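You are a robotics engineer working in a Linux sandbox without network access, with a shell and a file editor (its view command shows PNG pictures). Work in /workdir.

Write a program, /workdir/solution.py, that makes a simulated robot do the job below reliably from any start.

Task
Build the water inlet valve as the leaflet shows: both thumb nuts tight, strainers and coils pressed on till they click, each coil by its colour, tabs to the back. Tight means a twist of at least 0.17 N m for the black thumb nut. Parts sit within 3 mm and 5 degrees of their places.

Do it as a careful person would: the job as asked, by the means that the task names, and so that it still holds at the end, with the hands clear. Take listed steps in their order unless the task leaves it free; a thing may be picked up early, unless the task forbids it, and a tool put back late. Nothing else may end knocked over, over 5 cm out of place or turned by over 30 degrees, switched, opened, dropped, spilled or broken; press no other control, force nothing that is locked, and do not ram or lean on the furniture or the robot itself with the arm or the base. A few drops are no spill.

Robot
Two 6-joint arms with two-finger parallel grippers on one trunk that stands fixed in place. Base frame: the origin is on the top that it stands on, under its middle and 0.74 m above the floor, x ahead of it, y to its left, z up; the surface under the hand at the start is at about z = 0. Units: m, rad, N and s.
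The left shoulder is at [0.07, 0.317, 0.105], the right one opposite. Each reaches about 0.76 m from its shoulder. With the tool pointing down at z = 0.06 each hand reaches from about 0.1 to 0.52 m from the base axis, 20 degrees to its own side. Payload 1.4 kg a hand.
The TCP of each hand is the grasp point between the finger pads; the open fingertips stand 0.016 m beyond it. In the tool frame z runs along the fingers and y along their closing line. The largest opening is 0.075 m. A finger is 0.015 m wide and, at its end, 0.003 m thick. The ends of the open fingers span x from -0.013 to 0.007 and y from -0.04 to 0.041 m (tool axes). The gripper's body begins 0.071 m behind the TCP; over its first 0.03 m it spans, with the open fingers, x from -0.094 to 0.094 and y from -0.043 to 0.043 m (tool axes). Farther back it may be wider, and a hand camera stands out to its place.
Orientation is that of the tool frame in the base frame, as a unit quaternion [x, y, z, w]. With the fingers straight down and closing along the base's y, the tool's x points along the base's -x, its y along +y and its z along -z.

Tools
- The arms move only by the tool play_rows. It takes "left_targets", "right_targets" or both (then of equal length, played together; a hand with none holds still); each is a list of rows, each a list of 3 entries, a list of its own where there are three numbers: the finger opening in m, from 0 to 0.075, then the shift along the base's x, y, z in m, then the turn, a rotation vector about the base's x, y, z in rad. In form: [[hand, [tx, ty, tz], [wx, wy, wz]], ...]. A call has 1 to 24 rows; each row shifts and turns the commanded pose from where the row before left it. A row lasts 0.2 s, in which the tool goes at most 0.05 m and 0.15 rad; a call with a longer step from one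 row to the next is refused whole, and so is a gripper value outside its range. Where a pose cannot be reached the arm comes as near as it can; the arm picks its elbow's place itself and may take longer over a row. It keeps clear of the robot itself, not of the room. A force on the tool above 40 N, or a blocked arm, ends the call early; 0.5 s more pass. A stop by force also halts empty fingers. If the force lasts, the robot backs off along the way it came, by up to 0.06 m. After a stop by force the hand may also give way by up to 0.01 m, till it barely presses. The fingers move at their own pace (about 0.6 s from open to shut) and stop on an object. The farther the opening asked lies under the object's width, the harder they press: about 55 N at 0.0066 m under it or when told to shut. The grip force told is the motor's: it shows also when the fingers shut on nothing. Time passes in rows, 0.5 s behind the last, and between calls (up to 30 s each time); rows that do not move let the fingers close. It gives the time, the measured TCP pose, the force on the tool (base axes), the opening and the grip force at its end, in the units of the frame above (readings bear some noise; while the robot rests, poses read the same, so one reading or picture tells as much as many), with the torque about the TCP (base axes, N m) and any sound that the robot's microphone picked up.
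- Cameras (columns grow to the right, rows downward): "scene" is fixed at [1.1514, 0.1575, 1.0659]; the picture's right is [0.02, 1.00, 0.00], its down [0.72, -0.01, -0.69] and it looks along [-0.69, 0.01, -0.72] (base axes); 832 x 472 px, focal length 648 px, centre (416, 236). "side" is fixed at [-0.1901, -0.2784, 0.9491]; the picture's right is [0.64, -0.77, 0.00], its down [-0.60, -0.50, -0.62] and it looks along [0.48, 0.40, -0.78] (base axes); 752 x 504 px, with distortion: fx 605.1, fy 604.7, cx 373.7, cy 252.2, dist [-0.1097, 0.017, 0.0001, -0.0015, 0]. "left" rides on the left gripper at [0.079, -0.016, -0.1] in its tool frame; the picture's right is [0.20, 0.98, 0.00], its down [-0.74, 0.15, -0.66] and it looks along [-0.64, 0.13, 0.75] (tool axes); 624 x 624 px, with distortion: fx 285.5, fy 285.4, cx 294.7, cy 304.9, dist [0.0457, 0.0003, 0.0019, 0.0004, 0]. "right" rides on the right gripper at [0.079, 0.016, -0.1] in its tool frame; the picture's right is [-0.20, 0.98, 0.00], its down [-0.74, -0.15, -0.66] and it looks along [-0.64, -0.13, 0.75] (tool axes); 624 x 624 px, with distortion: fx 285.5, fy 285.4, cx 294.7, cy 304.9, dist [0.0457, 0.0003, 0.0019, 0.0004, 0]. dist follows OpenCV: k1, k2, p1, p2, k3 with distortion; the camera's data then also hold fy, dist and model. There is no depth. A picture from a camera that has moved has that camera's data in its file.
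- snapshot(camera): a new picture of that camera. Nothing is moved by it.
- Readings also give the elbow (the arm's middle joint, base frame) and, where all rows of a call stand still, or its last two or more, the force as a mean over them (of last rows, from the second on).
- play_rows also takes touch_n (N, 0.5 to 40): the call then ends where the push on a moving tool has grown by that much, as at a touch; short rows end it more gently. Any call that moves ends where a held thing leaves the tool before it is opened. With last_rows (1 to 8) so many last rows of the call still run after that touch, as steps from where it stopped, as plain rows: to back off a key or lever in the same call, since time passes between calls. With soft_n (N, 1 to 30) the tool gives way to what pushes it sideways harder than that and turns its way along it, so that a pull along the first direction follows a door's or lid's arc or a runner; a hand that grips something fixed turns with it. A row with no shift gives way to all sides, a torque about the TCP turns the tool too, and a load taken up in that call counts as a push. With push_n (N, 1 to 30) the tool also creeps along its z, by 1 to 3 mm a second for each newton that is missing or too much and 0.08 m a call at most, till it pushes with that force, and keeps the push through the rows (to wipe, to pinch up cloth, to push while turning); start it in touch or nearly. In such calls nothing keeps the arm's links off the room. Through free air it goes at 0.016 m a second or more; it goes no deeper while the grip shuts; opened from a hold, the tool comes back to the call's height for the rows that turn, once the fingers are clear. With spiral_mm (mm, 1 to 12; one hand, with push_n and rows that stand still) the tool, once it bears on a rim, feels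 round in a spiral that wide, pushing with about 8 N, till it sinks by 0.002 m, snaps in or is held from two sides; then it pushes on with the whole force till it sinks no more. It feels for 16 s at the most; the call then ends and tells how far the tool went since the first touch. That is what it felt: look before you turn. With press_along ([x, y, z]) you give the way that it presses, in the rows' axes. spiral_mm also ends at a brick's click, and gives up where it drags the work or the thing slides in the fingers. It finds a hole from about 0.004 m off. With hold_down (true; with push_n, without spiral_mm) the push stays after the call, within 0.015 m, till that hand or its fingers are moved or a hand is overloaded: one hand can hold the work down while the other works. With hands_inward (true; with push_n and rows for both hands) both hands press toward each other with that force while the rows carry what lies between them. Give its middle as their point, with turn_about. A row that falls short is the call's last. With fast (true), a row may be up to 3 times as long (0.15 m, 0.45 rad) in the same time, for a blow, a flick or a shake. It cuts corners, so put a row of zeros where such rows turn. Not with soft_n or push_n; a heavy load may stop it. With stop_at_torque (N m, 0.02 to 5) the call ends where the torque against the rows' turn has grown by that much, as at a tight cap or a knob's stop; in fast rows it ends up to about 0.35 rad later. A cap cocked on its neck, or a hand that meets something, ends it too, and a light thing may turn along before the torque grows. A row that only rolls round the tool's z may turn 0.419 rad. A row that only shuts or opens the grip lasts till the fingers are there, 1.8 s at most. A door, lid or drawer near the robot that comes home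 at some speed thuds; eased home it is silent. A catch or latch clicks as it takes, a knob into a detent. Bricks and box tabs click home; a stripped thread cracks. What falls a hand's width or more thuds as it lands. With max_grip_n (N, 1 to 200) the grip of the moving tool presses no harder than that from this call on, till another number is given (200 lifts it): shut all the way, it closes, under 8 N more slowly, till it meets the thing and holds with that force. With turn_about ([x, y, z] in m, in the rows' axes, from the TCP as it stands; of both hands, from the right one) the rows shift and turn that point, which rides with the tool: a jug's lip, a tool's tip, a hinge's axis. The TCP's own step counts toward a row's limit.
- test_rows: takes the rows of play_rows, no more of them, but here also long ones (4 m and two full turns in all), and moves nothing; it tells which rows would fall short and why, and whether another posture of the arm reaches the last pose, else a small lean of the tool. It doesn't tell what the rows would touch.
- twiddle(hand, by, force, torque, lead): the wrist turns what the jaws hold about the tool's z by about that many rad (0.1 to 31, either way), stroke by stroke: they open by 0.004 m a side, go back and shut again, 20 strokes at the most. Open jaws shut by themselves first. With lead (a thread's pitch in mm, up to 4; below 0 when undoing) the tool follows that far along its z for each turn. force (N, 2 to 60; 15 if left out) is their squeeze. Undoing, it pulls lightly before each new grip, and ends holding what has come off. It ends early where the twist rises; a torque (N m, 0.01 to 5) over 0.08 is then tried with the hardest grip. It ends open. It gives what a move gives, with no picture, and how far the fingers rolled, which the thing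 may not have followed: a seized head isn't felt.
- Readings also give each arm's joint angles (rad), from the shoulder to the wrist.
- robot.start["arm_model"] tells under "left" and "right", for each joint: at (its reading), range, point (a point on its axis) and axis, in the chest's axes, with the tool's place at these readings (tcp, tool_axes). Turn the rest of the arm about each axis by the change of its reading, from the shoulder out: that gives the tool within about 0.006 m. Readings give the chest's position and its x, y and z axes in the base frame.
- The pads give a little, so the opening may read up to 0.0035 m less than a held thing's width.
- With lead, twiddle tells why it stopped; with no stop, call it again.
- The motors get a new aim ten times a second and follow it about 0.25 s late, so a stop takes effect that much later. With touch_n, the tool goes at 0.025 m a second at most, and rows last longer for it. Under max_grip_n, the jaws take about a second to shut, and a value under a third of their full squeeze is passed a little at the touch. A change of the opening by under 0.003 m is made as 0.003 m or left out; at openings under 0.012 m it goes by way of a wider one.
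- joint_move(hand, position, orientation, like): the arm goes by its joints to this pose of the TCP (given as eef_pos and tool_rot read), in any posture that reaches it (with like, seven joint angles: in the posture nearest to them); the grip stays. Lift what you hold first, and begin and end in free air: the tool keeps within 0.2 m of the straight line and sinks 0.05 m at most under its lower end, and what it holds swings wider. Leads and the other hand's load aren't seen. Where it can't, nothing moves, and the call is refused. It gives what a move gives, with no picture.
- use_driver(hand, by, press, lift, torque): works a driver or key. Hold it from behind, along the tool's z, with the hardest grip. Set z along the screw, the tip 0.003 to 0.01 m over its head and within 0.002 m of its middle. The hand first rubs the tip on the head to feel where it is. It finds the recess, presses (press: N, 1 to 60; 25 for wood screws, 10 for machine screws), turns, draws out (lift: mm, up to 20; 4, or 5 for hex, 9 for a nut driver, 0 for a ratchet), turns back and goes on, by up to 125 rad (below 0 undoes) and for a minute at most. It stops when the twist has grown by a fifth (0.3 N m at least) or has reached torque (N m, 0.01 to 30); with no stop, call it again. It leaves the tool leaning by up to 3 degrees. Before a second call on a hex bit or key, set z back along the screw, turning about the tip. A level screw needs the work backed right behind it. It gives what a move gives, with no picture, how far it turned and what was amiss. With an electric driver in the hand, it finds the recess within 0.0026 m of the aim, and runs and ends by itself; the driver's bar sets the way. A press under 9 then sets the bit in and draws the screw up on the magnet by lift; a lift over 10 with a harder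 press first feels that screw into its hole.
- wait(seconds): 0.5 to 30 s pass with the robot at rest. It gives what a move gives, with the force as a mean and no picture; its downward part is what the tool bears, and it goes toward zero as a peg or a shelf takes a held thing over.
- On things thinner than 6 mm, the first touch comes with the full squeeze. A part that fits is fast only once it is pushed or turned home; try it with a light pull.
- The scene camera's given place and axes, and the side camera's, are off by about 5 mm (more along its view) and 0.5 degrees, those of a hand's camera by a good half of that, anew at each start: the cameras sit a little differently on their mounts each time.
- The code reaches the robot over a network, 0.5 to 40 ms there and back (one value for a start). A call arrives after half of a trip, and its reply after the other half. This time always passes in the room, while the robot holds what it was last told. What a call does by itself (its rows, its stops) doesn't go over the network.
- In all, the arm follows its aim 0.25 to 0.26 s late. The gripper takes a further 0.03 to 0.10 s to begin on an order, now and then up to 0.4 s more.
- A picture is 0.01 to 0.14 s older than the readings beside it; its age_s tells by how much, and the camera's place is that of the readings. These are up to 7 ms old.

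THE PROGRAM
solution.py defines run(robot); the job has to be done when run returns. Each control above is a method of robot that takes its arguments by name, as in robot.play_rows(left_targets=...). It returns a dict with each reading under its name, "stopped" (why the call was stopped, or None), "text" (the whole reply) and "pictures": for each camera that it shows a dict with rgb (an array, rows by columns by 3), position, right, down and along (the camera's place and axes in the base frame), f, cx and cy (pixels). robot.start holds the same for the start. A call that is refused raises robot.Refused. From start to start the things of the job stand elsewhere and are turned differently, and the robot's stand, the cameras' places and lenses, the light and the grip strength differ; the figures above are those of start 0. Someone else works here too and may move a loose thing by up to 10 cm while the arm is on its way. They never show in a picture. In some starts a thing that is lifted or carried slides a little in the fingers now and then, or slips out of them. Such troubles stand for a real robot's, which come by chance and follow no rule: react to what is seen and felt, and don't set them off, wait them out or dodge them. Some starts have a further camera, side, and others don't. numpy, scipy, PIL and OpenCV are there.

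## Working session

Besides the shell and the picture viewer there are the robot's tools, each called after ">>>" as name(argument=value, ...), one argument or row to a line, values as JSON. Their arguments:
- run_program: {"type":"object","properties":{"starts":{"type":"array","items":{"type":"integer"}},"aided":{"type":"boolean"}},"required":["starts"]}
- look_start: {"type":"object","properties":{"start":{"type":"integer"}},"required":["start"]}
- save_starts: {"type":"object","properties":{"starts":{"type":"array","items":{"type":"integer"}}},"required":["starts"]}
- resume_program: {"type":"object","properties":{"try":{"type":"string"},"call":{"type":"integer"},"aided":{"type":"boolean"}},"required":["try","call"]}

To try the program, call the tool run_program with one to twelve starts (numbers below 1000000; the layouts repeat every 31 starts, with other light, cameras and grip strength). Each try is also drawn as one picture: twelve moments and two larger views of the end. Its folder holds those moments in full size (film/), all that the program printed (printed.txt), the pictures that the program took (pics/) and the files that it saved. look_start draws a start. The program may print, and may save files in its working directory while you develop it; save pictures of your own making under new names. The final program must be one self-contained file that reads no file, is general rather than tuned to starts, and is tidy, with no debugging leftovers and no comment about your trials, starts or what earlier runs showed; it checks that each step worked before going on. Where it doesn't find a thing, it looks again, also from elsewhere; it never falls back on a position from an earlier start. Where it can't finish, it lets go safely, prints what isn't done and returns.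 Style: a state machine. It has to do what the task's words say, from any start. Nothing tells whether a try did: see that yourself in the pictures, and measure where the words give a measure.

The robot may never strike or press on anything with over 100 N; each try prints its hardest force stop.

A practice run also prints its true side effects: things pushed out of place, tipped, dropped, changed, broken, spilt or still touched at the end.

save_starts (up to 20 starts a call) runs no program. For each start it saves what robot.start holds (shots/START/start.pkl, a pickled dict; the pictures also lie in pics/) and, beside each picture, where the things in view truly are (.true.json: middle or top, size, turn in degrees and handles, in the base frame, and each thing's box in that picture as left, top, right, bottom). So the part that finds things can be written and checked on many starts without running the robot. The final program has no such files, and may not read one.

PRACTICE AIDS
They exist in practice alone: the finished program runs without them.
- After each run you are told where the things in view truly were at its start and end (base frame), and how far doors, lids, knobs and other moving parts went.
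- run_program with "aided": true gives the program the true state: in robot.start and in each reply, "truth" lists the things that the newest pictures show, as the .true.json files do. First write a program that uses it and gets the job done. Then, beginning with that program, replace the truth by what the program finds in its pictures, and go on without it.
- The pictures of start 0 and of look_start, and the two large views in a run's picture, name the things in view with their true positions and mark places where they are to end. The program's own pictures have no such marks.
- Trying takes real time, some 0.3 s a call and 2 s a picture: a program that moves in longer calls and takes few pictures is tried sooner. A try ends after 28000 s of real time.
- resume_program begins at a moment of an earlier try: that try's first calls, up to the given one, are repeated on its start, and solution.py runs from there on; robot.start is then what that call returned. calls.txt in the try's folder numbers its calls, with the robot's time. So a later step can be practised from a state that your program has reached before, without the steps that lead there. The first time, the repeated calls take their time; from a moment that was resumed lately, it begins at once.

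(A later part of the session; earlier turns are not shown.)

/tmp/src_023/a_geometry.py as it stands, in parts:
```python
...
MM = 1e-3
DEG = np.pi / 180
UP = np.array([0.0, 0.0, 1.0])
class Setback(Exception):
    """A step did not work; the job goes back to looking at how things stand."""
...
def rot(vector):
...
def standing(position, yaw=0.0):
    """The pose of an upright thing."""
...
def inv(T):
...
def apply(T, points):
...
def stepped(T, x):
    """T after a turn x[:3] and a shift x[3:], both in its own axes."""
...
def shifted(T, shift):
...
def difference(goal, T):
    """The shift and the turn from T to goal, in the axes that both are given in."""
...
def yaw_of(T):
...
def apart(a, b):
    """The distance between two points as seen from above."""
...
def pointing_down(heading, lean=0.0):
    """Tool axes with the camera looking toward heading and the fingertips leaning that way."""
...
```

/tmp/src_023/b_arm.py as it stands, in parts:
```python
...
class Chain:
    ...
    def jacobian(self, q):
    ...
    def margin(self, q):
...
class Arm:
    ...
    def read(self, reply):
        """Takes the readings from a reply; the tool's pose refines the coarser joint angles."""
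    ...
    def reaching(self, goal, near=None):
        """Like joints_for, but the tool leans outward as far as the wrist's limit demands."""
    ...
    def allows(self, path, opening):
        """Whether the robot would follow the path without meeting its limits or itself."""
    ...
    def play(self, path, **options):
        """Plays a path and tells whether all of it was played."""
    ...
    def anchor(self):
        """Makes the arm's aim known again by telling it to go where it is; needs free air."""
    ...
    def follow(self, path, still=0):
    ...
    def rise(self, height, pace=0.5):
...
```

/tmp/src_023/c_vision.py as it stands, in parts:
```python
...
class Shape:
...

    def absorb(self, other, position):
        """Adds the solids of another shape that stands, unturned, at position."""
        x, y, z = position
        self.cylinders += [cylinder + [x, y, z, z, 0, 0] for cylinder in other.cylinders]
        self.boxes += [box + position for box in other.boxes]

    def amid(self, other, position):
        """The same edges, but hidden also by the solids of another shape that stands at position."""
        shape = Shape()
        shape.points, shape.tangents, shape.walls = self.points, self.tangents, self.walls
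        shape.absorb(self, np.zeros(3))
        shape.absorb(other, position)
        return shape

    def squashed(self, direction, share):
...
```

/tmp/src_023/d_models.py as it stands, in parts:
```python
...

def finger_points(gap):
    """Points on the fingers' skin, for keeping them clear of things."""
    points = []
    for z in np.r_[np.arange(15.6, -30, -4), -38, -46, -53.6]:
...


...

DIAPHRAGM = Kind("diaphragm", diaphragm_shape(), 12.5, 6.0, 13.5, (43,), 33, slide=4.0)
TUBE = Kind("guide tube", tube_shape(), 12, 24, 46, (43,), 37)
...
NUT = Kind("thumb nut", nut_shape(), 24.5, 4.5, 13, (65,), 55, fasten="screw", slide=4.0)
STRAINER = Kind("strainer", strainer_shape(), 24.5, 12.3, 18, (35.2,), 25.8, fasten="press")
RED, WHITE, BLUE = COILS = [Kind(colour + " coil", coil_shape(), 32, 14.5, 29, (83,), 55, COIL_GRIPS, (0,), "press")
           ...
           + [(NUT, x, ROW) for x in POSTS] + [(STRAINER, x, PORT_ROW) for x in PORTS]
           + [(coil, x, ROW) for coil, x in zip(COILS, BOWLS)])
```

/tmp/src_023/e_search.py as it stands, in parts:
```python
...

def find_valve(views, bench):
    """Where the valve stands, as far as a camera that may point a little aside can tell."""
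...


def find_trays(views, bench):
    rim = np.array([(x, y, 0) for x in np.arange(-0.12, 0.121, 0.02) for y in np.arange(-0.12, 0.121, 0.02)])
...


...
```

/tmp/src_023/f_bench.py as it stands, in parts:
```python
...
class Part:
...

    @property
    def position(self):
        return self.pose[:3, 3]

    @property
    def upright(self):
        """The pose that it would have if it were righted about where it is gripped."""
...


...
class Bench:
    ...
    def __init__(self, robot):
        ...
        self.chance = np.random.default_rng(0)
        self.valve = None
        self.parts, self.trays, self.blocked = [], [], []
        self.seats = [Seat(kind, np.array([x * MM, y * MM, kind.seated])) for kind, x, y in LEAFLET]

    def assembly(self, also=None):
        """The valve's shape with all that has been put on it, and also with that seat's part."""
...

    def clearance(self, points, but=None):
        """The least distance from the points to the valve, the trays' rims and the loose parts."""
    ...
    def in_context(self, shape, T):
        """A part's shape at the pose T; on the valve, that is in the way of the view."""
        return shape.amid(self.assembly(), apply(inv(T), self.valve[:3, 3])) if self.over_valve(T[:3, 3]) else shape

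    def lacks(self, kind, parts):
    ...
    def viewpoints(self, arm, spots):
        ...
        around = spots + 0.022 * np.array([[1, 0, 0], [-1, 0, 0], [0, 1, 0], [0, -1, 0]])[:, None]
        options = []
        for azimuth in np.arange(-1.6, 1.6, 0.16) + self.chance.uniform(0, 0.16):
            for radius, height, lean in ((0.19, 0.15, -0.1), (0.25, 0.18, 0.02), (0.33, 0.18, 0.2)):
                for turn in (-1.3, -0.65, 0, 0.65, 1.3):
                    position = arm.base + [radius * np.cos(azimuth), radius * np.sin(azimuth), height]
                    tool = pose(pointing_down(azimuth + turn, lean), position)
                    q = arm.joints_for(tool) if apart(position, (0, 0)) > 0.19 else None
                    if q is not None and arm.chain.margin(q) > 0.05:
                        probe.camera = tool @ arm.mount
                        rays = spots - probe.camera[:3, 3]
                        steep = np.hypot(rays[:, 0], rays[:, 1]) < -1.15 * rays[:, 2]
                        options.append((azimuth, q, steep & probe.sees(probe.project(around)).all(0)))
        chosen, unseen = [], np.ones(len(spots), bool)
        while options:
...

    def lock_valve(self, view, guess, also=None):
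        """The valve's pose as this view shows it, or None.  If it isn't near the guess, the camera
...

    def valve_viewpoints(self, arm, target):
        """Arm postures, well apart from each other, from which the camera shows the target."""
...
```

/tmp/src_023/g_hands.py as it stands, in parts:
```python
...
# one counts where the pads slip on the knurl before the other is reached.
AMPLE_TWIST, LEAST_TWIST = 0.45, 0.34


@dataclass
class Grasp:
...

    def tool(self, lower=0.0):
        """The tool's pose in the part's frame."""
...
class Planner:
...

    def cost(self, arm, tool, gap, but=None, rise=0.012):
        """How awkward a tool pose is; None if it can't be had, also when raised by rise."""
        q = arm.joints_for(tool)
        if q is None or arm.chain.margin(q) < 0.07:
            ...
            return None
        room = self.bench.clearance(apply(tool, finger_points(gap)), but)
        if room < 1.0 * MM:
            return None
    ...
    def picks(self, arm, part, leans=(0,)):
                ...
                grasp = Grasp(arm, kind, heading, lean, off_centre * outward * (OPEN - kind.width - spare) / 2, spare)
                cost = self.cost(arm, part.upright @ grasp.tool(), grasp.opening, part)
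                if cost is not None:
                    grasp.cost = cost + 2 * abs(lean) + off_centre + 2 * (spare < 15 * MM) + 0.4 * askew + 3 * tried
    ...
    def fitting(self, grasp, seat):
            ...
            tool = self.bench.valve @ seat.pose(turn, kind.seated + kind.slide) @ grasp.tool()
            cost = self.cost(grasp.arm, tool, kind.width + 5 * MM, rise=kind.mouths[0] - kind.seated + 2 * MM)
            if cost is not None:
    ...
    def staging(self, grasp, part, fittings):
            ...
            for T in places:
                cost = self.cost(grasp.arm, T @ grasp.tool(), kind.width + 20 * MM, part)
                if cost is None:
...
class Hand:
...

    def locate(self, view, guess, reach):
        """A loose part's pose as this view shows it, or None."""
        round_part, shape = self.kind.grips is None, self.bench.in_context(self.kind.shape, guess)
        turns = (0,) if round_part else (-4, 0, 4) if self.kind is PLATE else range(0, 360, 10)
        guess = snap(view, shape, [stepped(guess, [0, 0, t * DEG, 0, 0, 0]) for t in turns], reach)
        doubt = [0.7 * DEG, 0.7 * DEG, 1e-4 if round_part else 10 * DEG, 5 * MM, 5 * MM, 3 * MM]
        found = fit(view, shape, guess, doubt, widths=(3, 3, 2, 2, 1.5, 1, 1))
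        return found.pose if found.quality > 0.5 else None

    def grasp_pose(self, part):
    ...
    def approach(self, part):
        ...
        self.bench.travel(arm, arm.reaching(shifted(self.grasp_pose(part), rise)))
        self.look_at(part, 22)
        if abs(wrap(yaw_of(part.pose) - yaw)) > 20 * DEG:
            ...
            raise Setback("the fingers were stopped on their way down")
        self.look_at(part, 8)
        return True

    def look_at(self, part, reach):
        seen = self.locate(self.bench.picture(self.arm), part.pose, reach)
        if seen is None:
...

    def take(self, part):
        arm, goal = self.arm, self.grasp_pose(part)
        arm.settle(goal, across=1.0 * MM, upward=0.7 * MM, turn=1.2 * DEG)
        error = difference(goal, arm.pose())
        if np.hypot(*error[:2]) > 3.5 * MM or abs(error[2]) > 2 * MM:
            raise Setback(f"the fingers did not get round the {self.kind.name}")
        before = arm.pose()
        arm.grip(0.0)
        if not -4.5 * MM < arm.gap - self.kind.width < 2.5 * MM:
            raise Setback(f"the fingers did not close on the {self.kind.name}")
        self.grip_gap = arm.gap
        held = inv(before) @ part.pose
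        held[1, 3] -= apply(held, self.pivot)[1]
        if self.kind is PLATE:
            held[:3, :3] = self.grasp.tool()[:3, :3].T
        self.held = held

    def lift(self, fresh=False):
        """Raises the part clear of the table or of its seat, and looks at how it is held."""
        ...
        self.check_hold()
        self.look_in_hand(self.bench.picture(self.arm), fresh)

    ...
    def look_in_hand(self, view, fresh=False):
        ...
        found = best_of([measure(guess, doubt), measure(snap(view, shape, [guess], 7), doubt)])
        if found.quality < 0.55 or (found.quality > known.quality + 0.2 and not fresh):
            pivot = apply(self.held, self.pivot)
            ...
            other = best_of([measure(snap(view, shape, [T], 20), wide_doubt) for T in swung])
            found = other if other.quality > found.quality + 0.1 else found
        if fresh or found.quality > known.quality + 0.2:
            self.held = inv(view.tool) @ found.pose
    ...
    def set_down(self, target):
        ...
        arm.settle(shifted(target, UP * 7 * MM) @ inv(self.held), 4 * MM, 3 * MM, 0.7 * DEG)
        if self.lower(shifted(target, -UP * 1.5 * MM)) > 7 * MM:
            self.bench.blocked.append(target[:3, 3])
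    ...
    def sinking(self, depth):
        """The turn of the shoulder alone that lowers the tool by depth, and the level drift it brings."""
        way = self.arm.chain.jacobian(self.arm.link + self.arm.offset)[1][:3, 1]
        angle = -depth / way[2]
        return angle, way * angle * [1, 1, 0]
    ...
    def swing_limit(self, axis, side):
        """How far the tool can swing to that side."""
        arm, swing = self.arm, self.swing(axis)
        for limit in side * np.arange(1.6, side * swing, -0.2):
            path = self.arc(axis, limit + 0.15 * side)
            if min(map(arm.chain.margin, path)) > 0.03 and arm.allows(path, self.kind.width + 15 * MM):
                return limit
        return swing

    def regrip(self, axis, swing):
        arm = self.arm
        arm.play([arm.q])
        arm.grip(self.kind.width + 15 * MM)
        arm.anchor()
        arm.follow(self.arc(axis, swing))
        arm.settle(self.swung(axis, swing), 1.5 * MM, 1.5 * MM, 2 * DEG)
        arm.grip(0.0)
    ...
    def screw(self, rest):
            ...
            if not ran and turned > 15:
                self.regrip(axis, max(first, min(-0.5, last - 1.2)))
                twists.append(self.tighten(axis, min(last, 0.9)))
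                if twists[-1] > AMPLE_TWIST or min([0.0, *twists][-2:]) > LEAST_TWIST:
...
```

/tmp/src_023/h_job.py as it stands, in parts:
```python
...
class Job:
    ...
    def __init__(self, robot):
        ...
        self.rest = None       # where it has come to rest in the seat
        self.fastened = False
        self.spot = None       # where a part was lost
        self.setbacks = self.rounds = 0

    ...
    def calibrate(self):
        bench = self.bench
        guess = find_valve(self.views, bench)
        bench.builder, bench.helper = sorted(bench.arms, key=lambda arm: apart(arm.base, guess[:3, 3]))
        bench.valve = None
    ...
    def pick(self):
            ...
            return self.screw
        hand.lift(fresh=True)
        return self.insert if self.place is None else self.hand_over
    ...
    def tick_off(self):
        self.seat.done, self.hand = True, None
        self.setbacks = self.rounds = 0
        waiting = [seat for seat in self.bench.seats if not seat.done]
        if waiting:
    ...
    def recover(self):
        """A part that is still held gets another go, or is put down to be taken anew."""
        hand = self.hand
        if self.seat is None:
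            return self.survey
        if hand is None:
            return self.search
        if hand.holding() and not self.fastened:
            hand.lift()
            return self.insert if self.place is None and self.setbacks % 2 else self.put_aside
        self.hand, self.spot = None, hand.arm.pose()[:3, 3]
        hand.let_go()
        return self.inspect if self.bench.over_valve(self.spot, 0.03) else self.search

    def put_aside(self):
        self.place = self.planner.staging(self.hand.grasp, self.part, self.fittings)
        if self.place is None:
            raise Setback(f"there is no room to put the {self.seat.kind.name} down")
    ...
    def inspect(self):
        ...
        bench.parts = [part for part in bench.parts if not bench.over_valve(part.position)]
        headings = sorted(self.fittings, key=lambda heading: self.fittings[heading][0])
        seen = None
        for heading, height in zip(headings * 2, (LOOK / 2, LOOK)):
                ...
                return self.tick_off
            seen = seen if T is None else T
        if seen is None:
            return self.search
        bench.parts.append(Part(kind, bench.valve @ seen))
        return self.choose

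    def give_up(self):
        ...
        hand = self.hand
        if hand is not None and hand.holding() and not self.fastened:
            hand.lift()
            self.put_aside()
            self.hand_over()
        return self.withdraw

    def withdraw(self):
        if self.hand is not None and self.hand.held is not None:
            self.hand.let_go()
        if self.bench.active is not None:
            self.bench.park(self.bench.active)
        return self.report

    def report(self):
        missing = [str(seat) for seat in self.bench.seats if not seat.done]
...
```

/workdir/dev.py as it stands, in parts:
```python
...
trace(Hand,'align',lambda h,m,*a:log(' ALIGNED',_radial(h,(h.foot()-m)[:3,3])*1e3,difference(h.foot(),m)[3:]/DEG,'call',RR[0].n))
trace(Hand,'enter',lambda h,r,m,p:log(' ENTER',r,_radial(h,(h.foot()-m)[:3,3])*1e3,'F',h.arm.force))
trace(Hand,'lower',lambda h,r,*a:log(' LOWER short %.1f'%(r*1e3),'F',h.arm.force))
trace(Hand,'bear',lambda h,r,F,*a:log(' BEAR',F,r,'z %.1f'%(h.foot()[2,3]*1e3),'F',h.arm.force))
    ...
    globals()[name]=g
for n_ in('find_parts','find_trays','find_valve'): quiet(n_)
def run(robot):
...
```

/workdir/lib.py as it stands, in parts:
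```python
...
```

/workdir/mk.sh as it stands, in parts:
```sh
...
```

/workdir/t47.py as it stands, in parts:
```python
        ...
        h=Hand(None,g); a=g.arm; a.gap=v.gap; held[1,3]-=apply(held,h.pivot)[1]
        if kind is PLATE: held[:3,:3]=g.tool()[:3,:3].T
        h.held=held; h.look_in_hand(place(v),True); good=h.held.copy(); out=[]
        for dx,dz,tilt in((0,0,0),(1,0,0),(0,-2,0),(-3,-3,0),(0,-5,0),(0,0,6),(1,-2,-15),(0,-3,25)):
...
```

```bash
cd /workdir; cat > e1.py <<'EOF'
from ed import sub
sub('src/c_vision.py',
'''    def absorb(self, other, position):
        """Adds the solids of another shape that stands, unturned, at position."""
        x, y, z = position
        self.cylinders += [cylinder + [x, y, z, z, 0, 0] for cylinder in other.cylinders]
        self.boxes += [box + position for box in other.boxes]

    def amid(self, other, position):
        """The same edges, but hidden also by the solids of another shape that stands at position."""
        shape = Shape()
        shape.points, shape.tangents, shape.walls = self.points, self.tangents, self.walls
        shape.absorb(self, np.zeros(3))
        shape.absorb(other, position)
        return shape
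''',
'''    def joined(self, other, position, edges=True):
        """This shape with another that stands, unturned, at position; without edges it is only in the way."""
        shape, shift = copy(self), np.r_[position, position[2], 0, 0]
        shape.cylinders = self.cylinders + [cylinder + shift for cylinder in other.cylinders]
        shape.boxes = self.boxes + [box + position for box in other.boxes]
        if edges:
            shape.points = np.vstack([self.points, other.points + position])
            shape.tangents = np.vstack([self.tangents, other.tangents])
            shape.walls = self.walls + [(cylinder + shift, count) for cylinder, count in other.walls]
        return shape
''')
sub('src/d_models.py',
'''def finger_points(gap):
    """Points on the fingers' skin, for keeping them clear of things."""
''','''@lru_cache(maxsize=64)
def finger_points(gap):
    """Points on the fingers' skin, for keeping them clear of things."""
''',
'diaphragm_shape(), 12.5, 6.0,','diaphragm_shape(), 12.5, 6.8,',
'24.5, 12.3, 18','24.5, 13.3, 18',
'''           + [(coil, x, ROW) for coil, x in zip(COILS, BOWLS)])
''','''           + [(coil, x, ROW) for coil, x in zip(COILS, BOWLS)])


@lru_cache(maxsize=None)
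def assembled(steps, pending=False, exact=False):
    """The valve's shape after so many steps.  A pending part, that of the next step, only hides what
    is behind it; so does the plate, which has some play, in the exact shape."""
    shape = VALVE
    for step, (kind, x, y) in enumerate(LEAFLET[:steps + pending]):
        edges = step < steps and kind is not DIAPHRAGM and not (exact and kind is PLATE)
        shape = shape.joined(kind.shape, np.array([x * MM, y * MM, kind.seated]), edges)
    return shape
''')
s=open('src/f_bench.py').read()
a=s.index('    def assembly(self'); b=s.index('    def clearance(')
s=s[:a]+'''    def assembly(self, pending=False, exact=False):
        return assembled(sum(seat.done for seat in self.seats), pending, exact)

'''+s[b:]
a=s.index('    def lock_valve('); b=s.index('    def valve_viewpoints(')
s=s[:a]+'''    def lock_valve(self, view, guess, pending=False):
        """The valve's pose as this view shows it, or None.  If it isn't near the guess, the camera
        may point some degrees aside, so the outline is sought all round."""
        shape, eye = self.assembly(pending), view.camera[:3, 3]
        doubt = np.array([1 * DEG] * 3 + [4 * MM] * 3)
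        found = fit(view, shape, guess, doubt, widths=(7, 5, 4, 3, 2, 1.5, 1, 1))
        options = []
        for turn, farther in product((-8, -4, 0, 4, 8), (-0.06, 0, 0.06)) if found.quality < 0.62 else ():
            start = shifted(stepped(guess, [0, 0, turn * DEG, 0, 0, 0]), (guess[:3, 3] - eye) * farther)
            _, pixels, normals = shape.outline(view, start)
            if len(pixels) > 60:
                shift, score = best_shift(view, pixels, normals, 60)
                swing = rot(np.cross(view.ray(pixels.mean(0)), view.ray(pixels.mean(0) + shift)))
                options.append((score, pose(swing, eye - swing @ eye) @ start))
        for _, start in sorted(options, key=lambda option: -option[0])[:5]:
            other = fit(view, shape, start, 4 * doubt, widths=(5, 4, 4, 3, 3, 2, 2, 1.5, 1, 1))
            if other.quality > found.quality + 0.02 and other.count > 60:
                found = other
            if found.quality > 0.7:
                break
        expected = np.linalg.norm(difference(found.pose, guess) * np.repeat([1, 0.15], 3)) < 8 * MM
        if found.quality < (0.42 if expected else 0.52) or found.count < 60:
            return None
        return fit(view, self.assembly(pending, exact=True), found.pose, doubt, widths=(1.5, 1, 1)).pose

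    def find_valve(self, views, pending=False):
        """Where the valve stands, as far as a camera that may point a little aside can tell; or None."""
        shape, yaws = self.assembly(pending), np.arange(72) * 5 * DEG
        candidates = [(score, guess, top.view) for top in overheads(views)
                      for score, guess in seek([top], shape, yaws, 4 * MM, count=2)]
        for _, guess, view in sorted(candidates, key=lambda candidate: -candidate[0])[:4]:
            if self.lock_valve(view, guess, pending) is not None:
                return guess
        return None

    def follow_valve(self, view, pending=False):
        """The valve's pose as this view shows it; it is also noted as where the valve now stands."""
        valve = self.lock_valve(view, self.valve, pending)
        self.valve_lost = valve is None
        if self.valve_lost:
            raise Setback("the valve is not where it was")
        self.valve = standing([*valve[:2, 3], 0], yaw_of(valve))
        return valve

    def refind_valve(self):
        """Looks for the valve round its last place; the fingers keep what they hold."""
        spots = self.valve[:3, 3] + np.mgrid[-0.1:0.101:0.02, -0.12:0.121:0.02, 0.03:1].reshape(3, -1).T
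        for q in self.viewpoints(self.builder, spots[spots[:, 0] < TABLE[1, 0]]):
            self.travel(self.builder, q, 0.15)
            view = self.picture(self.builder)
            guess = self.find_valve([view])
            if guess is not None:
                self.valve = guess
                self.follow_valve(view)
                return
        raise Setback("the valve is not to be seen")

    def in_seat(self, seat, view):
        """The pose, in the valve's frame, of the part that this view shows in or on the seat; or None."""
        kind, valve, fits = seat.kind, self.follow_valve(view, pending=True), []
        tilts = [np.zeros(2)] + [lean * DEG * np.array([np.cos(way), np.sin(way)])
                                 for lean in {PLATE: (), DIAPHRAGM: (10, 22)}.get(kind, (8,)) for way in ALL_ROUND[::4]]
        for height, tilt in product(np.arange(kind.seated, kind.mouths[0] + 3 * MM, 3 * MM), tilts):
            place = seat.pose(0, height)
            shape = kind.shape.joined(self.assembly(), -place[:3, 3], edges=False)
            guess = valve @ stepped(place, [*tilt, 0, 0, 0, 0])
            doubt = [1.5 * DEG + np.hypot(*tilt) / 4] * 2 + [1e-4 if kind.grips is None else 5 * DEG, MM, MM, 2 * MM]
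            fits.append(fit(view, shape, guess, doubt, widths=(3, 2, 2, 1.5, 1, 1)))
        home, best = fits[0], best_of(fits)
        clear = home.quality > max(0.45, best.quality - 0.12)
        if seat.holds(inv(valve) @ home.pose) and (clear or home.quality > 0.5 and recognise(view, kind, home.pose)):
            return inv(valve) @ home.pose
        T = inv(valve) @ best.pose
        likely = best.quality > 0.5 and T[2, 3] > kind.seated - 2 * MM and recognise(view, kind, best.pose) is kind
        return T if likely else None

'''+s[b:]
a=s.index('        options = []\n        for azimuth in np.arange(-1.6'); b=s.index('        chosen, unseen = [], np.ones')
s=s[:a]+'''        options = []
        for (radius, height, lean), turn in product(((0.19, 0.15, -0.1), (0.25, 0.18, 0.02), (0.33, 0.18, 0.2)),
                                                    (-1.3, -0.65, 0, 0.65, 1.3)):
            ahead = arm.reaching(pose(pointing_down(turn, lean), arm.base + [radius, 0, height]))
            for azimuth in np.arange(-1.6, 1.6, 0.16) + self.chance.uniform(0, 0.16):
                q = ahead + np.eye(6)[0] * azimuth * np.sign(arm.chain.axes[0, 2])
                tool = arm.pose(q)
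                if apart(tool[:3, 3], (0, 0)) > 0.19 and arm.chain.margin(q) > 0.04:
                    probe.camera = tool @ arm.mount
                    rays = spots - probe.camera[:3, 3]
                    steep = np.hypot(rays[:, 0], rays[:, 1]) < -1.15 * rays[:, 2]
                    options.append((azimuth, q, steep & probe.sees(probe.project(around)).all(0)))
'''+s[b:]
open('src/f_bench.py','w').write(s)
sub('src/f_bench.py',
'''        self.valve = None
        self.parts,''','''        self.valve, self.valve_lost = None, False
        self.parts,''',
'''        return shape.amid(self.assembly(), apply(inv(T), self.valve[:3, 3])) if self.over_valve(T[:3, 3]) else shape
''','''        if self.over_valve(T[:3, 3]):
            return shape.joined(self.assembly(), apply(inv(T), self.valve[:3, 3]), edges=False)
        return shape
''')
s=open('src/e_search.py').read()
a=s.index('def find_valve('); b=s.index('def find_trays(')
open('src/e_search.py','w').write(s[:a]+s[b:])
EOF
python e1.py; grep -n "amid\|absorb" src/*.py
cat > t64.py <<'EOF'
exec(open('/workdir/dsl.py').read())
import time
rng=np.random.default_rng(1); last=None; N=0; bad=0; t0=time.time()
_fit=fit; Q=[]
def fit(*a,**k): f=_fit(*a,**k); Q.append(f.quality); return f
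for e in entries('lock_valve',sys.argv[1] if len(sys.argv)>1 else '*'):
    key=(e['run'],e['seat'],e['also'])
    if key==last and e['result'] is not None: continue
    last=key
    v=view_of(e); b=bench_of(e); pend=e['also'] is not None; seat=b.seats[e['seat']]
    at=lambda T:apply(T,seat.pose(0,seat.kind.mouths[0])[:3,3])
    Q.clear(); a=b.lock_valve(v,e['guess'],pend); q=(Q[0],max(Q[:-1] or Q),Q[-1],len(Q))
    g=stepped(e['guess'],np.r_[0,0,rng.normal(0,3*DEG),rng.normal(0,4*MM,2),0]); c=b.lock_valve(v,g,pend)
    r=e['result']; d=lambda x,y:None if x is None or y is None else np.round((at(x)-at(y))*1e3,1)
    N+=1; odd=a is None or c is None or r is None or np.abs(d(a,c)).max()>.3 or np.abs(d(a,r)).max()>.6 or q[1]<.55
    if odd: bad+=1; print(e['run'],e['pic'],e['seat'],'A' if pend else ' ',np.round(q,2),'NONE' if a is None else '','new-old',d(a,r),'pert',d(c,a),flush=True)
print(N,bad,time.time()-t0)
EOF
(python t64.py '023_start[23]*' > a.txt & python t64.py '023_start[467]*' > b.txt; wait); cat a.txt b.txt | cut -c1-130
```

```text
023/26 116 5 A [0.65 0.65 0.65 2.  ]  new-old [ 0.   0.1 -0.7] pert [-0. -0.  0.]
023/26 128 6 A [0.7 0.7 0.7 2. ]  new-old [-0.2 -0.7 -0.9] pert [-0. -0.  0.]
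023/26 132 7   [0.54 0.55 0.58 7.  ]  new-old None pert [ 0. -0.  0.]
023/26 134 7   [0.55 0.55 0.57 7.  ]  new-old None pert [-0.  0. -0.]
023/26 140 7   [0.56 0.57 0.57 7.  ]  new-old None pert [-0.  0. -0.]
023/26 142 7   [0.58 0.58 0.58 7.  ]  new-old None pert [-0. -0.  0.]
023/26 150 7   [0.57 0.57 0.58 7.  ]  new-old None pert [-0.  0. -0.]
023/33 114 7 A [0.17 0.75 0.72 3.  ]  new-old None pert [ 0.  0. -0.]
023/33 115 7 A [0.15 0.23 0.18 6.  ] NONE new-old None pert None
023/33 147 7   [0.13 0.25 0.21 6.  ] NONE new-old None pert None
023/33 149 7   [0.14 0.24 0.2  6.  ] NONE new-old None pert None
023/33 155 7   [0.14 0.27 0.19 6.  ] NONE new-old None pert None
023/33 157 7   [0.15 0.24 0.22 6.  ] NONE new-old None pert None
023/35 131 9   [0.53 0.53 0.54 7.  ]  new-old [ 0.5 -0.8 -1.5] pert [-0. -0.  0.]
023/35 138 9 A [0.52 0.52 0.52 7.  ]  new-old [ 0.2 -0.6 -0.7] pert None
023/35 142 10   [0.52 0.52 0.51 7.  ]  new-old [0.  0.1 0.2] pert [0.  0.1 0.1]
023/35 144 10   [0.5  0.51 0.49 7.  ]  new-old None pert None
023/35 149 10 A [0.53 0.53 0.51 7.  ]  new-old [-0.  -0.6 -0.7] pert [-0.1 -0.3 -0.2]
023/35 153 11   [0.64 0.64 0.67 2.  ]  new-old [-0.1  0.5  0.7] pert [0. 0. 0.]
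023/36 41 0   [0.86 0.86 0.86 2.  ]  new-old [ 0.1 -0.5 -1. ] pert [ 0.  0. -0.]
023/36 75 4   [0.74 0.74 0.77 2.  ]  new-old [-0.2 -0.  -0.4] pert [0.1 0.3 0.5]
023/36 97 6 A [0.78 0.78 0.78 2.  ]  new-old [ 0.1  0.7 -1.2] pert [-0. -0.  0.]
023/36 101 7   [0.73 0.73 0.77 2.  ]  new-old [ 0.3 -0.2 -1.4] pert [ 0.  0. -0.]
023/36 108 7 A [0.15 0.71 0.75 5.  ]  new-old [0.  0.8 0.3] pert [-0.  0.  0.]
023/36 120 8   [0.7  0.7  0.71 2.  ]  new-old [-0.7 -0.5 -1.5] pert [0. 0. 0.]
023/36 122 8 A [0.65 0.65 0.64 2.  ]  new-old [ 0.1  0.5 -0.3] pert [-0.2 -0.5  0.3]
023/36 126 9   [0.57 0.57 0.55 7.  ]  new-old [-0.1  0.7  0.6] pert [ 0. -0. -0.]
023/36 132 10   [0.51 0.55 0.57 7.  ]  new-old [-0.2 -0.3 -0. ] pert [0.1 0.4 0.2]
023/36 134 10 A [0.54 0.56 0.57 7.  ]  new-old [-0.2 -0.3 -0.2] pert [0.1 0.4 0.1]
023/36 143 11 A [0.75 0.75 0.77 2.  ]  new-old [ 0.1  0.4 -0.8] pert [-0.  0.  0.]
97 30 68.21089911460876
023/47 145 7 A [0.64 0.64 0.68 2.  ]  new-old [ 0.8  0.  -0.4] pert [0. 0. 0.]
023/47 163 8 A [0.72 0.72 0.75 2.  ]  new-old [-0.1  0.1 -1.6] pert [ 0. -0. -0.]
023/47 167 9   [0.54 0.54 0.59 7.  ]  new-old [ 0.1 -0.1  0.1] pert [ 0. -0.  0.]
023/47 170 9 A [0.55 0.55 0.59 7.  ]  new-old [ 0.  -0.2  0.1] pert [-0.  0. -0.]
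023/47 177 10 A [0.56 0.57 0.61 7.  ]  new-old [-0.3  0.2 -1.2] pert [-0.  0. -0.]
023/47 200 13   [0.66 0.66 0.7  2.  ]  new-old [0.7 0.6 2.5] pert [-0.  0.  0.]
023/47 202 13 A [0.65 0.65 0.7  2.  ]  new-old [0.6 0.4 2.1] pert [ 0. -0. -0.]
023/62 92 6   [0.63 0.63 0.64 2.  ]  new-old [ 0.2 -0.9 -1.6] pert [-0.2  0.9  1.6]
023/62 110 7   [0.68 0.68 0.7  2.  ]  new-old [-0.3  0.2  0.7] pert [ 0. -0. -0.]
023/62 112 7 A [0.66 0.66 0.68 2.  ]  new-old [ 0.  -0.1 -1.7] pert [0. 0. 0.]
023/62 136 9   [0.51 0.51 0.54 7.  ]  new-old [ 0.1  0.1 -0.2] pert [-0. -0. -0.]
023/62 149 9 A [0.51 0.51 0.55 7.  ]  new-old [ 0.1  0.1 -0.2] pert None
023/62 153 10   [0.53 0.53 0.55 7.  ]  new-old [ 0.1  0.  -0.4] pert [-0. -0.  0.]
023/62 154 10   [0.54 0.54 0.56 7.  ]  new-old None pert [ 0.  0. -0.]
023/62 158 10   [0.52 0.54 0.55 7.  ]  new-old None pert [-0.1 -0.1  0.2]
023/62 166 10 A [0.52 0.52 0.56 7.  ]  new-old [-0.2  0.2 -2. ] pert None
023/62 170 11   [0.61 0.62 0.64 7.  ]  new-old [ 0.2 -0.5 -2. ] pert [-0. -0. -0.]
023/62 172 11 A [0.63 0.63 0.65 2.  ]  new-old [ 0.3 -0.6 -2. ] pert [-0.  0. -0.]
023/73 99 6 A [0.75 0.75 0.76 2.  ]  new-old [-0.2  0.4 -0.9] pert [-0. -0.  0.]
023/73 107 7 A [0.68 0.68 0.66 2.  ]  new-old [-0.3  1.1  0.3] pert [ 0. -0. -0.]
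023/73 117 8 A [0.69 0.69 0.7  2.  ]  new-old [ 0.1  0.7 -0.2] pert [ 0.2 -0.6  0.2]
023/73 121 9   [0.56 0.57 0.58 7.  ]  new-old [-0.4  0.5  0.9] pert [ 0.  0. -0.]
023/73 133 9 A [0.55 0.55 0.56 7.  ]  new-old [-0.4  0.5  0.8] pert [-0.  0.  0.]
023/73 143 11   [0.7  0.7  0.71 2.  ]  new-old [0.  0.7 0.5] pert [-0. -0. -0.]
023/73 153 12   [0.7  0.7  0.74 2.  ]  new-old [0.3 1.  0.5] pert [ 0. -0. -0.]
023/73 156 12 A [0.72 0.72 0.76 2.  ]  new-old [0.3 0.7 0.5] pert [-0. -0. -0.]
023/73 160 13   [0.68 0.68 0.72 2.  ]  new-old [ 0.9  1.  -0.2] pert [-0. -0.  0.]
023/73 163 13 A [0.7  0.7  0.74 2.  ]  new-old [0.6 0.7 0.3] pert [0. 0. 0.]
85 28 59.7871458530426
```

```bash
cd /workdir; cat > e2.py <<'EOF'
from ed import sub
sub('src/f_bench.py','(0.42 if expected else 0.52)','(0.4 if expected else 0.47)')
sub('src/g_hands.py',
'''    def cost(self, arm, tool, gap, but=None, rise=0.012):
        """How awkward a tool pose is; None if it can't be had, also when raised by rise."""
''','''    def cost(self, arm, tool, gaps, but=None, rise=0.012):
        """How awkward a tool pose is with these openings; None if it can't be had, also when raised by rise."""
''',
'''apply(tool, finger_points(gap)), but)
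        if room < 1.0''','''apply(tool, np.vstack([finger_points(gap) for gap in gaps])), but)
        if room < 1.0''',
'''                cost = self.cost(arm, part.upright @ grasp.tool(), grasp.opening, part)
''','''                cost = self.cost(arm, part.upright @ grasp.tool(), grasp.sweep, part)
''',
'''    def tool(self, lower=0.0):''','''    @property
    def sweep(self):
        """Openings that the fingers pass through as they shut."""
        return np.arange(self.opening, self.kind.width, -16 * MM)

    def tool(self, lower=0.0):''',
'tool, kind.width + 5 * MM, rise=','tool, [kind.width + 5 * MM], rise=',
'T @ grasp.tool(), kind.width + 20 * MM, part)','T @ grasp.tool(), [kind.width + 20 * MM], part)',
# locate
'''    def locate(self, view, guess, reach):
        """A loose part's pose as this view shows it, or None."""
        round_part, shape = self.kind.grips is None, self.bench.in_context(self.kind.shape, guess)
        turns = (0,) if round_part else (-4, 0, 4) if self.kind is PLATE else range(0, 360, 10)
        guess = snap(view, shape, [stepped(guess, [0, 0, t * DEG, 0, 0, 0]) for t in turns], reach)
        doubt = [0.7 * DEG, 0.7 * DEG, 1e-4 if round_part else 10 * DEG, 5 * MM, 5 * MM, 3 * MM]
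        found = fit(view, shape, guess, doubt, widths=(3, 3, 2, 2, 1.5, 1, 1))
        return found.pose if found.quality > 0.5 else None
''','''    def locate(self, view, guess, close):
        """A loose part's pose as this view shows it, or None; from close up it is known quite well."""
        kind, shape = self.kind, self.bench.in_context(self.kind.shape, guess)
        doubt = [0.7 * DEG, 0.7 * DEG, 1e-4 if kind.grips is None else 10 * DEG, 5 * MM, 5 * MM, 3 * MM]

        def measure(turns):
            start = snap(view, shape, [stepped(guess, [0, 0, t * DEG, 0, 0, 0]) for t in turns], 8 if close else 22)
            return fit(view, shape, start, doubt, widths=(3, 3, 2, 2, 1.5, 1, 1))

        found = measure((0,) if kind.grips is None else (-4, 0, 4) if kind is PLATE or close else (-10, 0, 10))
        if kind in COILS and not close:
            turned = measure(range(0, 360, 10))
            found = turned if turned.quality > found.quality + 0.07 else found
        return found.pose if found.quality > (0.38 if close else 0.43) else None
''',
'self.look_at(part, 22)','self.look_at(part, close=False)',
'self.look_at(part, 8)','self.look_at(part, close=True)',
'''    def look_at(self, part, reach):
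        seen = self.locate(self.bench.picture(self.arm), part.pose, reach)''',
'''    def look_at(self, part, close):
        seen = self.locate(self.bench.picture(self.arm), part.pose, close)''',
# take
'''        arm, goal = self.arm, self.grasp_pose(part)
        arm.settle(goal, across=1.0 * MM, upward=0.7 * MM, turn=1.2 * DEG)
        error = difference(goal, arm.pose())
        if np.hypot(*error[:2]) > 3.5 * MM or abs(error[2]) > 2 * MM:
            raise Setback(f"the fingers did not get round the {self.kind.name}")
        before = arm.pose()
        arm.grip(0.0)
        if not -4.5 * MM < arm.gap - self.kind.width < 2.5 * MM:
            raise Setback(f"the fingers did not close on the {self.kind.name}")
        self.grip_gap = arm.gap
''','''        """Shuts the fingers on the part.  If they meet a wider bit of it, they were too low; if none, too high."""
        arm, kind = self.arm, self.kind
        for _ in range(2):
            before = self.surround(part)
            arm.grip(0.0)
            if -4.5 * MM < arm.gap - kind.width < 2.5 * MM:
                break
            part.pose = shifted(part.pose, UP * np.sign(arm.gap - kind.width) * 2.5 * MM)
            arm.grip(self.grasp.opening)
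        else:
            raise Setback(f"the fingers did not close on the {kind.name}")
        self.grip_gap = arm.gap
''',
'''    def take(self, part):
''','''    def surround(self, part):
        """Brings the open fingers to just where they are to shut; gives the tool's pose."""
        goal, leeway = self.grasp_pose(part), max(2 * MM, 0.2 * (self.kind.top - self.kind.tips))
        for upward in (0.35 * leeway, 0.7 * leeway):
            self.arm.settle(goal, 1.0 * MM, upward, 1.2 * DEG, tries=10)
            error = difference(goal, self.arm.pose())
            if np.hypot(*error[:2]) < 3.5 * MM and abs(error[2]) < leeway:
                return self.arm.pose()
        raise Setback(f"the fingers did not get round the {self.kind.name}")

    def take(self, part):
''',
'''        if self.kind is PLATE:
            held[:3, :3]''','''        if kind is PLATE:
            held[:3, :3]''',
'''    def lift(self, fresh=False):''','''    def lift(self):''',
'''        self.look_in_hand(self.bench.picture(self.arm), fresh)''','''        self.look_in_hand(self.bench.picture(self.arm), fresh=True)''',
'''        if found.quality < 0.55 or (found.quality > known.quality + 0.2 and not fresh):''',
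'''        slid = lambda: found.quality > max(0.45, 1.7 * known.quality)
        if found.quality < 0.55 or slid():''',
'''        if fresh or found.quality > known.quality + 0.2:''','''        if fresh or slid():''',
'''-UP * 1.5 * MM)) > 7 * MM:''','''-UP * 1.5 * MM)) > 11 * MM:''',
'''        """The turn of the shoulder alone that lowers the tool by depth, and the level drift it brings."""
        way = self.arm.chain.jacobian(self.arm.link + self.arm.offset)[1][:3, 1]
''','''        """The turn of the shoulder alone that lowers the part by depth, and the level drift it brings."""
        twist = self.arm.chain.jacobian(self.arm.link + self.arm.offset)[1][:, 1]
        way = twist[:3] + np.cross(twist[3:], (self.foot() - self.arm.pose())[:3, 3])
''',
# screwing
'''        """How far the tool can swing to that side."""
        arm, swing = self.arm, self.swing(axis)
        for limit in side * np.arange(1.6, side * swing, -0.2):
            path = self.arc(axis, limit + 0.15 * side)
            if min(map(arm.chain.margin, path)) > 0.03 and arm.allows(path, self.kind.width + 15 * MM):
                return limit
        return swing

    def regrip(self, axis, swing):
        arm = self.arm
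        arm.play([arm.q])
        arm.grip(self.kind.width + 15 * MM)
        arm.anchor()
        arm.follow(self.arc(axis, swing))
''','''        """How far the tool can swing to that side and open there."""
        arm, swing = self.arm, self.swing(axis)
        for limit in side * np.arange(1.6, side * swing, -0.1):
            path = self.arc(axis, limit + 0.15 * side)
            if self.roomy(axis, limit) and min(map(arm.chain.margin, path)) > 0.03 and arm.allows(path, ROUND_NUT):
                return limit
        return swing

    def roomy(self, axis, swing):
        return self.bench.clearance(apply(self.swung(axis, swing), finger_points(ROUND_NUT))) > 4.5 * MM

    def regrip(self, axis, swing):
        """Lets the nut go and takes it again at that swing; the fingers hop, to keep off the next tube."""
        arm = self.arm
        arm.play([arm.q])
        arm.grip(ROUND_NUT)
        arm.anchor()
        hop = self.arc(axis + UP * 8 * MM, swing)
        over = arm.reaching(self.swung(axis + UP * 8 * MM, self.swing(axis)), arm.q)
        arm.follow([over, over, *hop, hop[-1], arm.reaching(self.swung(axis, swing), hop[-1])])
''',
'''                self.regrip(axis, max(first, min(-0.5, last - 1.2)))
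''','''                starts = np.arange(min(-0.5, last - 1.2), first, -0.1)
                self.regrip(axis, next((start for start in starts if self.roomy(axis, start)), first))
''',
'''AMPLE_TWIST, LEAST_TWIST = 0.45, 0.34
''','''AMPLE_TWIST, LEAST_TWIST = 0.45, 0.34
ROUND_NUT = 35 * MM  # the fingers' opening between strokes
''')
sub('src/h_job.py',
'''        guess = find_valve(self.views, bench)
''','''        guess = bench.find_valve(self.views)
        if guess is None:
            raise Setback("the valve is not to be seen")
''',
'hand.lift(fresh=True)','hand.lift()',
'''        if hand is None:
            return self.search
        if hand.holding() and not self.fastened:
            hand.lift()
            return self.insert if self.place is None and self.setbacks % 2 else self.put_aside
        self.hand, self.spot = None, hand.arm.pose()[:3, 3]
        hand.let_go()
        return self.inspect if self.bench.over_valve(self.spot, 0.03) else self.search
''','''        if hand is not None and hand.holding() and not self.fastened:
            hand.lift()
            if bench.valve_lost:
                bench.refind_valve()
                return self.put_aside
            return self.insert if self.place is None and self.setbacks % 2 else self.put_aside
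        if hand is not None:
            self.hand, self.spot = None, hand.arm.pose()[:3, 3]
            self.unchecked = bench.over_valve(self.spot, 0.03)
            hand.let_go()
        if bench.valve_lost:
            bench.refind_valve()
        return self.inspect if self.unchecked else self.search
''',
'''        hand = self.hand
        if self.seat is None:''','''        bench, hand = self.bench, self.hand
        if self.seat is None:''',
'''        self.fastened = False
        self.spot = None       # where a part was lost
''','''        self.fastened = False  # it has clicked, or it is tight
        self.unchecked = False  # a part may be in or on the seat
        self.spot = None       # where a part was lost
''',
'''        headings = sorted(self.fittings, key=lambda heading: self.fittings[heading][0])
''','''        self.fittings = self.planner.fittings(seat)
        headings = sorted(self.fittings, key=lambda heading: self.fittings[heading][0])
''',
'''            seen = seen if T is None else T
        if seen is None:
            return self.search
''','''            seen = seen if T is None else T
        self.unchecked = False
        if seen is None:
            return self.tick_off if self.fastened else self.search
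''',
'''        self.seat.done, self.hand = True, None
''','''        self.seat.done, self.hand = True, None
        self.fastened = self.unchecked = False
''',
'''        self.place = self.planner.staging(self.hand.grasp, self.part, self.fittings)
        if self.place is None:''','''        self.fittings = self.planner.fittings(self.seat)
        self.place = self.planner.staging(self.hand.grasp, self.part, self.fittings)
        if self.place is None:''')
EOF
python e2.py; ./mk.sh; sed -n '/def recover/,/def give_up/p' src/h_job.py
```

```text
    def recover(self):
        """A part that is still held gets another go, or is put down to be taken anew."""
        bench, hand = self.bench, self.hand
        if self.seat is None:
            return self.survey
        if hand is not None and hand.holding() and not self.fastened:
            hand.lift()
            if bench.valve_lost:
                bench.refind_valve()
                return self.put_aside
            return self.insert if self.place is None and self.setbacks % 2 else self.put_aside
        if hand is not None:
            self.hand, self.spot = None, hand.arm.pose()[:3, 3]
            self.unchecked = bench.over_valve(self.spot, 0.03)
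            hand.let_go()
        if bench.valve_lost:
            bench.refind_valve()
        return self.inspect if self.unchecked else self.search

    def put_aside(self):
        self.fittings = self.planner.fittings(self.seat)
        self.place = self.planner.staging(self.hand.grasp, self.part, self.fittings)
        if self.place is None:
            raise Setback(f"there is no room to put the {self.seat.kind.name} down")
        return self.hand_over

    def inspect(self):
        """Takes a close look at the seat: its part may be home, sit askew or be missing."""
        bench, seat, kind = self.bench, self.seat, self.seat.kind
        bench.parts = [part for part in bench.parts if not bench.over_valve(part.position)]
        self.fittings = self.planner.fittings(seat)
        headings = sorted(self.fittings, key=lambda heading: self.fittings[heading][0])
        seen = None
        for heading, height in zip(headings * 2, (LOOK / 2, LOOK)):
            over = seat.pose(self.fittings[heading][1], kind.mouths[0] + kind.top - kind.tips + height)
            tool = bench.valve @ over @ Grasp(bench.builder, kind, heading).tool()
            bench.travel(bench.builder, bench.builder.reaching(tool))
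            T = bench.in_seat(seat, bench.picture(bench.builder))
            if self.is_done(T):
                return self.tick_off
            seen = seen if T is None else T
        self.unchecked = False
        if seen is None:
            return self.tick_off if self.fastened else self.search
        bench.parts.append(Part(kind, bench.valve @ seen))
        return self.choose

    def give_up(self):
```

```bash
cd /workdir; cat > t65.py <<'EOF'
exec(open('/workdir/dsl.py').read())
import types
mode=sys.argv[1]
if mode=='locate':
  for e in entries('locate'):
    v=view_of(e); b=bench_of(e); h=Hand.__new__(Hand); h.bench=b; h.kind=KINDS[e['kind']]
    T=h.locate(v,e['guess'],e['reach']==8); r=e['result']
    if T is None or r is None or np.abs(difference(T,r)*[1e3,1e3,1e3,0,0,30]).max()>1:
        print(e['run'],e['pic'],h.kind.name,e['reach'],'old',r is not None,'new',None if T is None else np.round(difference(T,e['guess'])*[1e3,1e3,1e3,57,57,57],1))
  for e in entries('in_seat'):
    v=view_of(e); b=bench_of(e); s=b.seats[e['seat']]
    try: T=b.in_seat(s,v)
    except Setback: T=None
    if T is None or not s.holds(T) or np.linalg.norm(difference(T,s.pose())[:3])>.002: print(e['run'],e['pic'],s,None if T is None else np.round(difference(T,s.pose())*[1e3,1e3,1e3,57,57,57],1),'old ok',e.get('result') is not None and s.holds(e['result']))
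else:
  rng=np.random.default_rng(0); st={}
  for i,e in enumerate(entries('look_in_hand')):
    if e['fresh']: continue
    h=Hand.__new__(Hand); h.kind=KINDS[e['kind']]; h.arm=types.SimpleNamespace(gap=e['gap']); h.held=e['held']
    v=view_of(e); h.look_in_hand(v)
    if h.held is not e['held']: print('SLID',e['run'],e['pic'],h.kind.name,np.round(difference(h.held,e['held'])*[1e3,1e3,1e3,57,57,57],1)); continue
    if i%3: continue
    for name,d in(('x1.5',[1.5,0,0]),('x-3',[-3,0,0]),('z2',[0,0,2]),('z4',[0,0,4])):
        h.held=shifted(e['held'],-np.array(d)*MM); v=view_of(e); h.look_in_hand(v)
        st.setdefault((h.kind.name[-5:],name),[]).append(np.linalg.norm((h.held-e['held'])[:3,3])*1e3)
  for k in sorted(st): print(k,len(st[k]),np.round(np.percentile(st[k],[25,50,75,100]),1))
EOF
(python t65.py locate > a.txt 2>&1 & python t65.py hand > b.txt 2>&1; wait); cat a.txt b.txt | cut -c1-130
```

```text
023/26 63 diaphragm 22 old False new None
023/35 107 thumb nut 8 old False new [-0.2 -0.5 -0.   0.1  0.   0. ]
023/35 115 thumb nut 8 old False new [-0.4 -0.8 -1.   0.   0.1  0. ]
023/36 34 diaphragm 22 old False new None
023/47 151 thumb nut 8 old False new [-0.3 -0.4  0.  -0.   0.1  0. ]
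023/62 100 thumb nut 8 old False new [ 0.3 -0.2  0.5 -0.1 -0.1  0. ]
023/62 104 thumb nut 8 old False new [ 0.6 -0.3  1.6 -0.1 -0.   0. ]
023/62 118 thumb nut 8 old False new [-0.3 -0.5 -0.4 -0.   0.1  0. ]
023/62 123 thumb nut 8 old False new [-2.5 -0.8  0.1  0.   0.   0. ]
023/62 174 white coil 8 old True new [ 0.1  0.5 -0.4  0.2  0.2 -1.8]
023/73 48 diaphragm 22 old False new None
023/33 115 thumb nut at -88 mm None old ok False
023/36 108 thumb nut at -88 mm [-0.   0.2  5.3  0.   0.4 -0. ] old ok False
023/36 109 thumb nut at -88 mm [-0.1  0.5  5.7  0.1 -0.3  0. ] old ok False
023/47 196 white coil at +0 mm [-0.   0.5  2.  -0.7 -0.1 -0.2] old ok True
SLID 023/71 51 diaphragm [ 1.2 -0.3  0.5 -0.  -0.4 -0. ]
SLID 023/71 53 diaphragm [-1.4  0.5 -0.1  0.1  0.4  0.1]
(' coil', 'x-3') 14 [0.3 0.5 0.7 1. ]
(' coil', 'x1.5') 14 [0.3 0.5 0.7 1. ]
(' coil', 'z2') 14 [0.3 0.5 0.8 1.1]
(' coil', 'z4') 14 [0.4 0.6 1.  1.6]
(' tube', 'x-3') 47 [0.2 0.5 0.8 4.1]
(' tube', 'x1.5') 47 [0.3 0.6 0.9 1.7]
(' tube', 'z2') 47 [0.3 0.5 0.6 1.3]
(' tube', 'z4') 47 [0.7 1.  1.7 4.3]
('ainer', 'x-3') 21 [0.2 0.3 0.6 1.3]
('ainer', 'x1.5') 21 [0.1 0.3 0.6 1.2]
('ainer', 'z2') 21 [0.4 0.7 1.  1.6]
('ainer', 'z4') 21 [1.4 1.8 2.1 2.6]
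('b nut', 'x-3') 20 [0.1 0.3 0.6 0.9]
('b nut', 'x1.5') 20 [0.3 0.5 0.9 1.3]
('b nut', 'z2') 20 [0.3 0.5 0.9 1.6]
('b nut', 'z4') 20 [1.3 1.7 2.4 4. ]
('hragm', 'x-3') 37 [ 0.1  2.8  3.3 12.5]
('hragm', 'x1.5') 37 [ 0.1  0.1  1.5 13.3]
('hragm', 'z2') 37 [ 2.3  2.3  2.4 13. ]
('hragm', 'z4') 37 [ 4.5  4.7  5.3 15.9]
('plate', 'x-3') 16 [0.1 0.1 0.2 0.6]
('plate', 'x1.5') 16 [0.1 0.2 1.5 1.5]
('plate', 'z2') 16 [0.1 0.1 0.2 0.3]
('plate', 'z4') 16 [0.2 0.8 4.  4.7]
```

```bash
cd /workdir; cat > e3.py <<'EOF'
from ed import sub
sub('src/g_hands.py',
'''            found = other if other.quality > found.quality + 0.1 else found
''','''            fooled = self.kind is DIAPHRAGM and not recognise(view, DIAPHRAGM, other.pose)  # by a bowl's edge
            found = other if other.quality > found.quality + 0.1 and not fooled else found
''')
sub('dev.py',
'''trace(Hand,'enter',lambda h,r,m,p:log(' ENTER',r,_radial(h,(h.foot()-m)[:3,3])*1e3,'F',h.arm.force))
''','''def _entered(h,r,m,p):
    log(' ENTER',r,_radial(h,(h.foot()-m)[:3,3])*1e3,'F',h.arm.force)
    if r and BIAS:
        QUIET[0]+=1
        v=h.bench.picture(h.arm); v.hide(h.kind.shape.hulls(),h.foot()); V=h.bench.lock_valve(v,h.bench.valve); QUIET[0]-=1
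        if V is not None:
            e=(h.foot()-V@p)[:3,3]; u=(h.foot()-v.camera)[:3,3]; u/=np.linalg.norm(u); uh=u[:2]/np.hypot(*u[:2])
            log(' BIAS',h.kind.name.split()[-1],'%.2f %.2f %.2f'%(e[:2]@uh*1e3,(uh[0]*e[1]-uh[1]*e[0])*1e3,np.hypot(*u[:2])))
BIAS=True
trace(Hand,'enter',_entered)
''',
"for n_ in('find_parts','find_trays','find_valve'): quiet(n_)","""for n_ in('find_parts','find_trays'): quiet(n_)
trace(Bench,'refind_valve',lambda b,r:log('REFOUND',b.valve[:2,3]*1e3,yaw_of(b.valve)/DEG))""")
EOF
python e3.py; ./mk.sh; rm -rf ds/src_024; cp -r src ds/src_024
```

```text
(no output)
```

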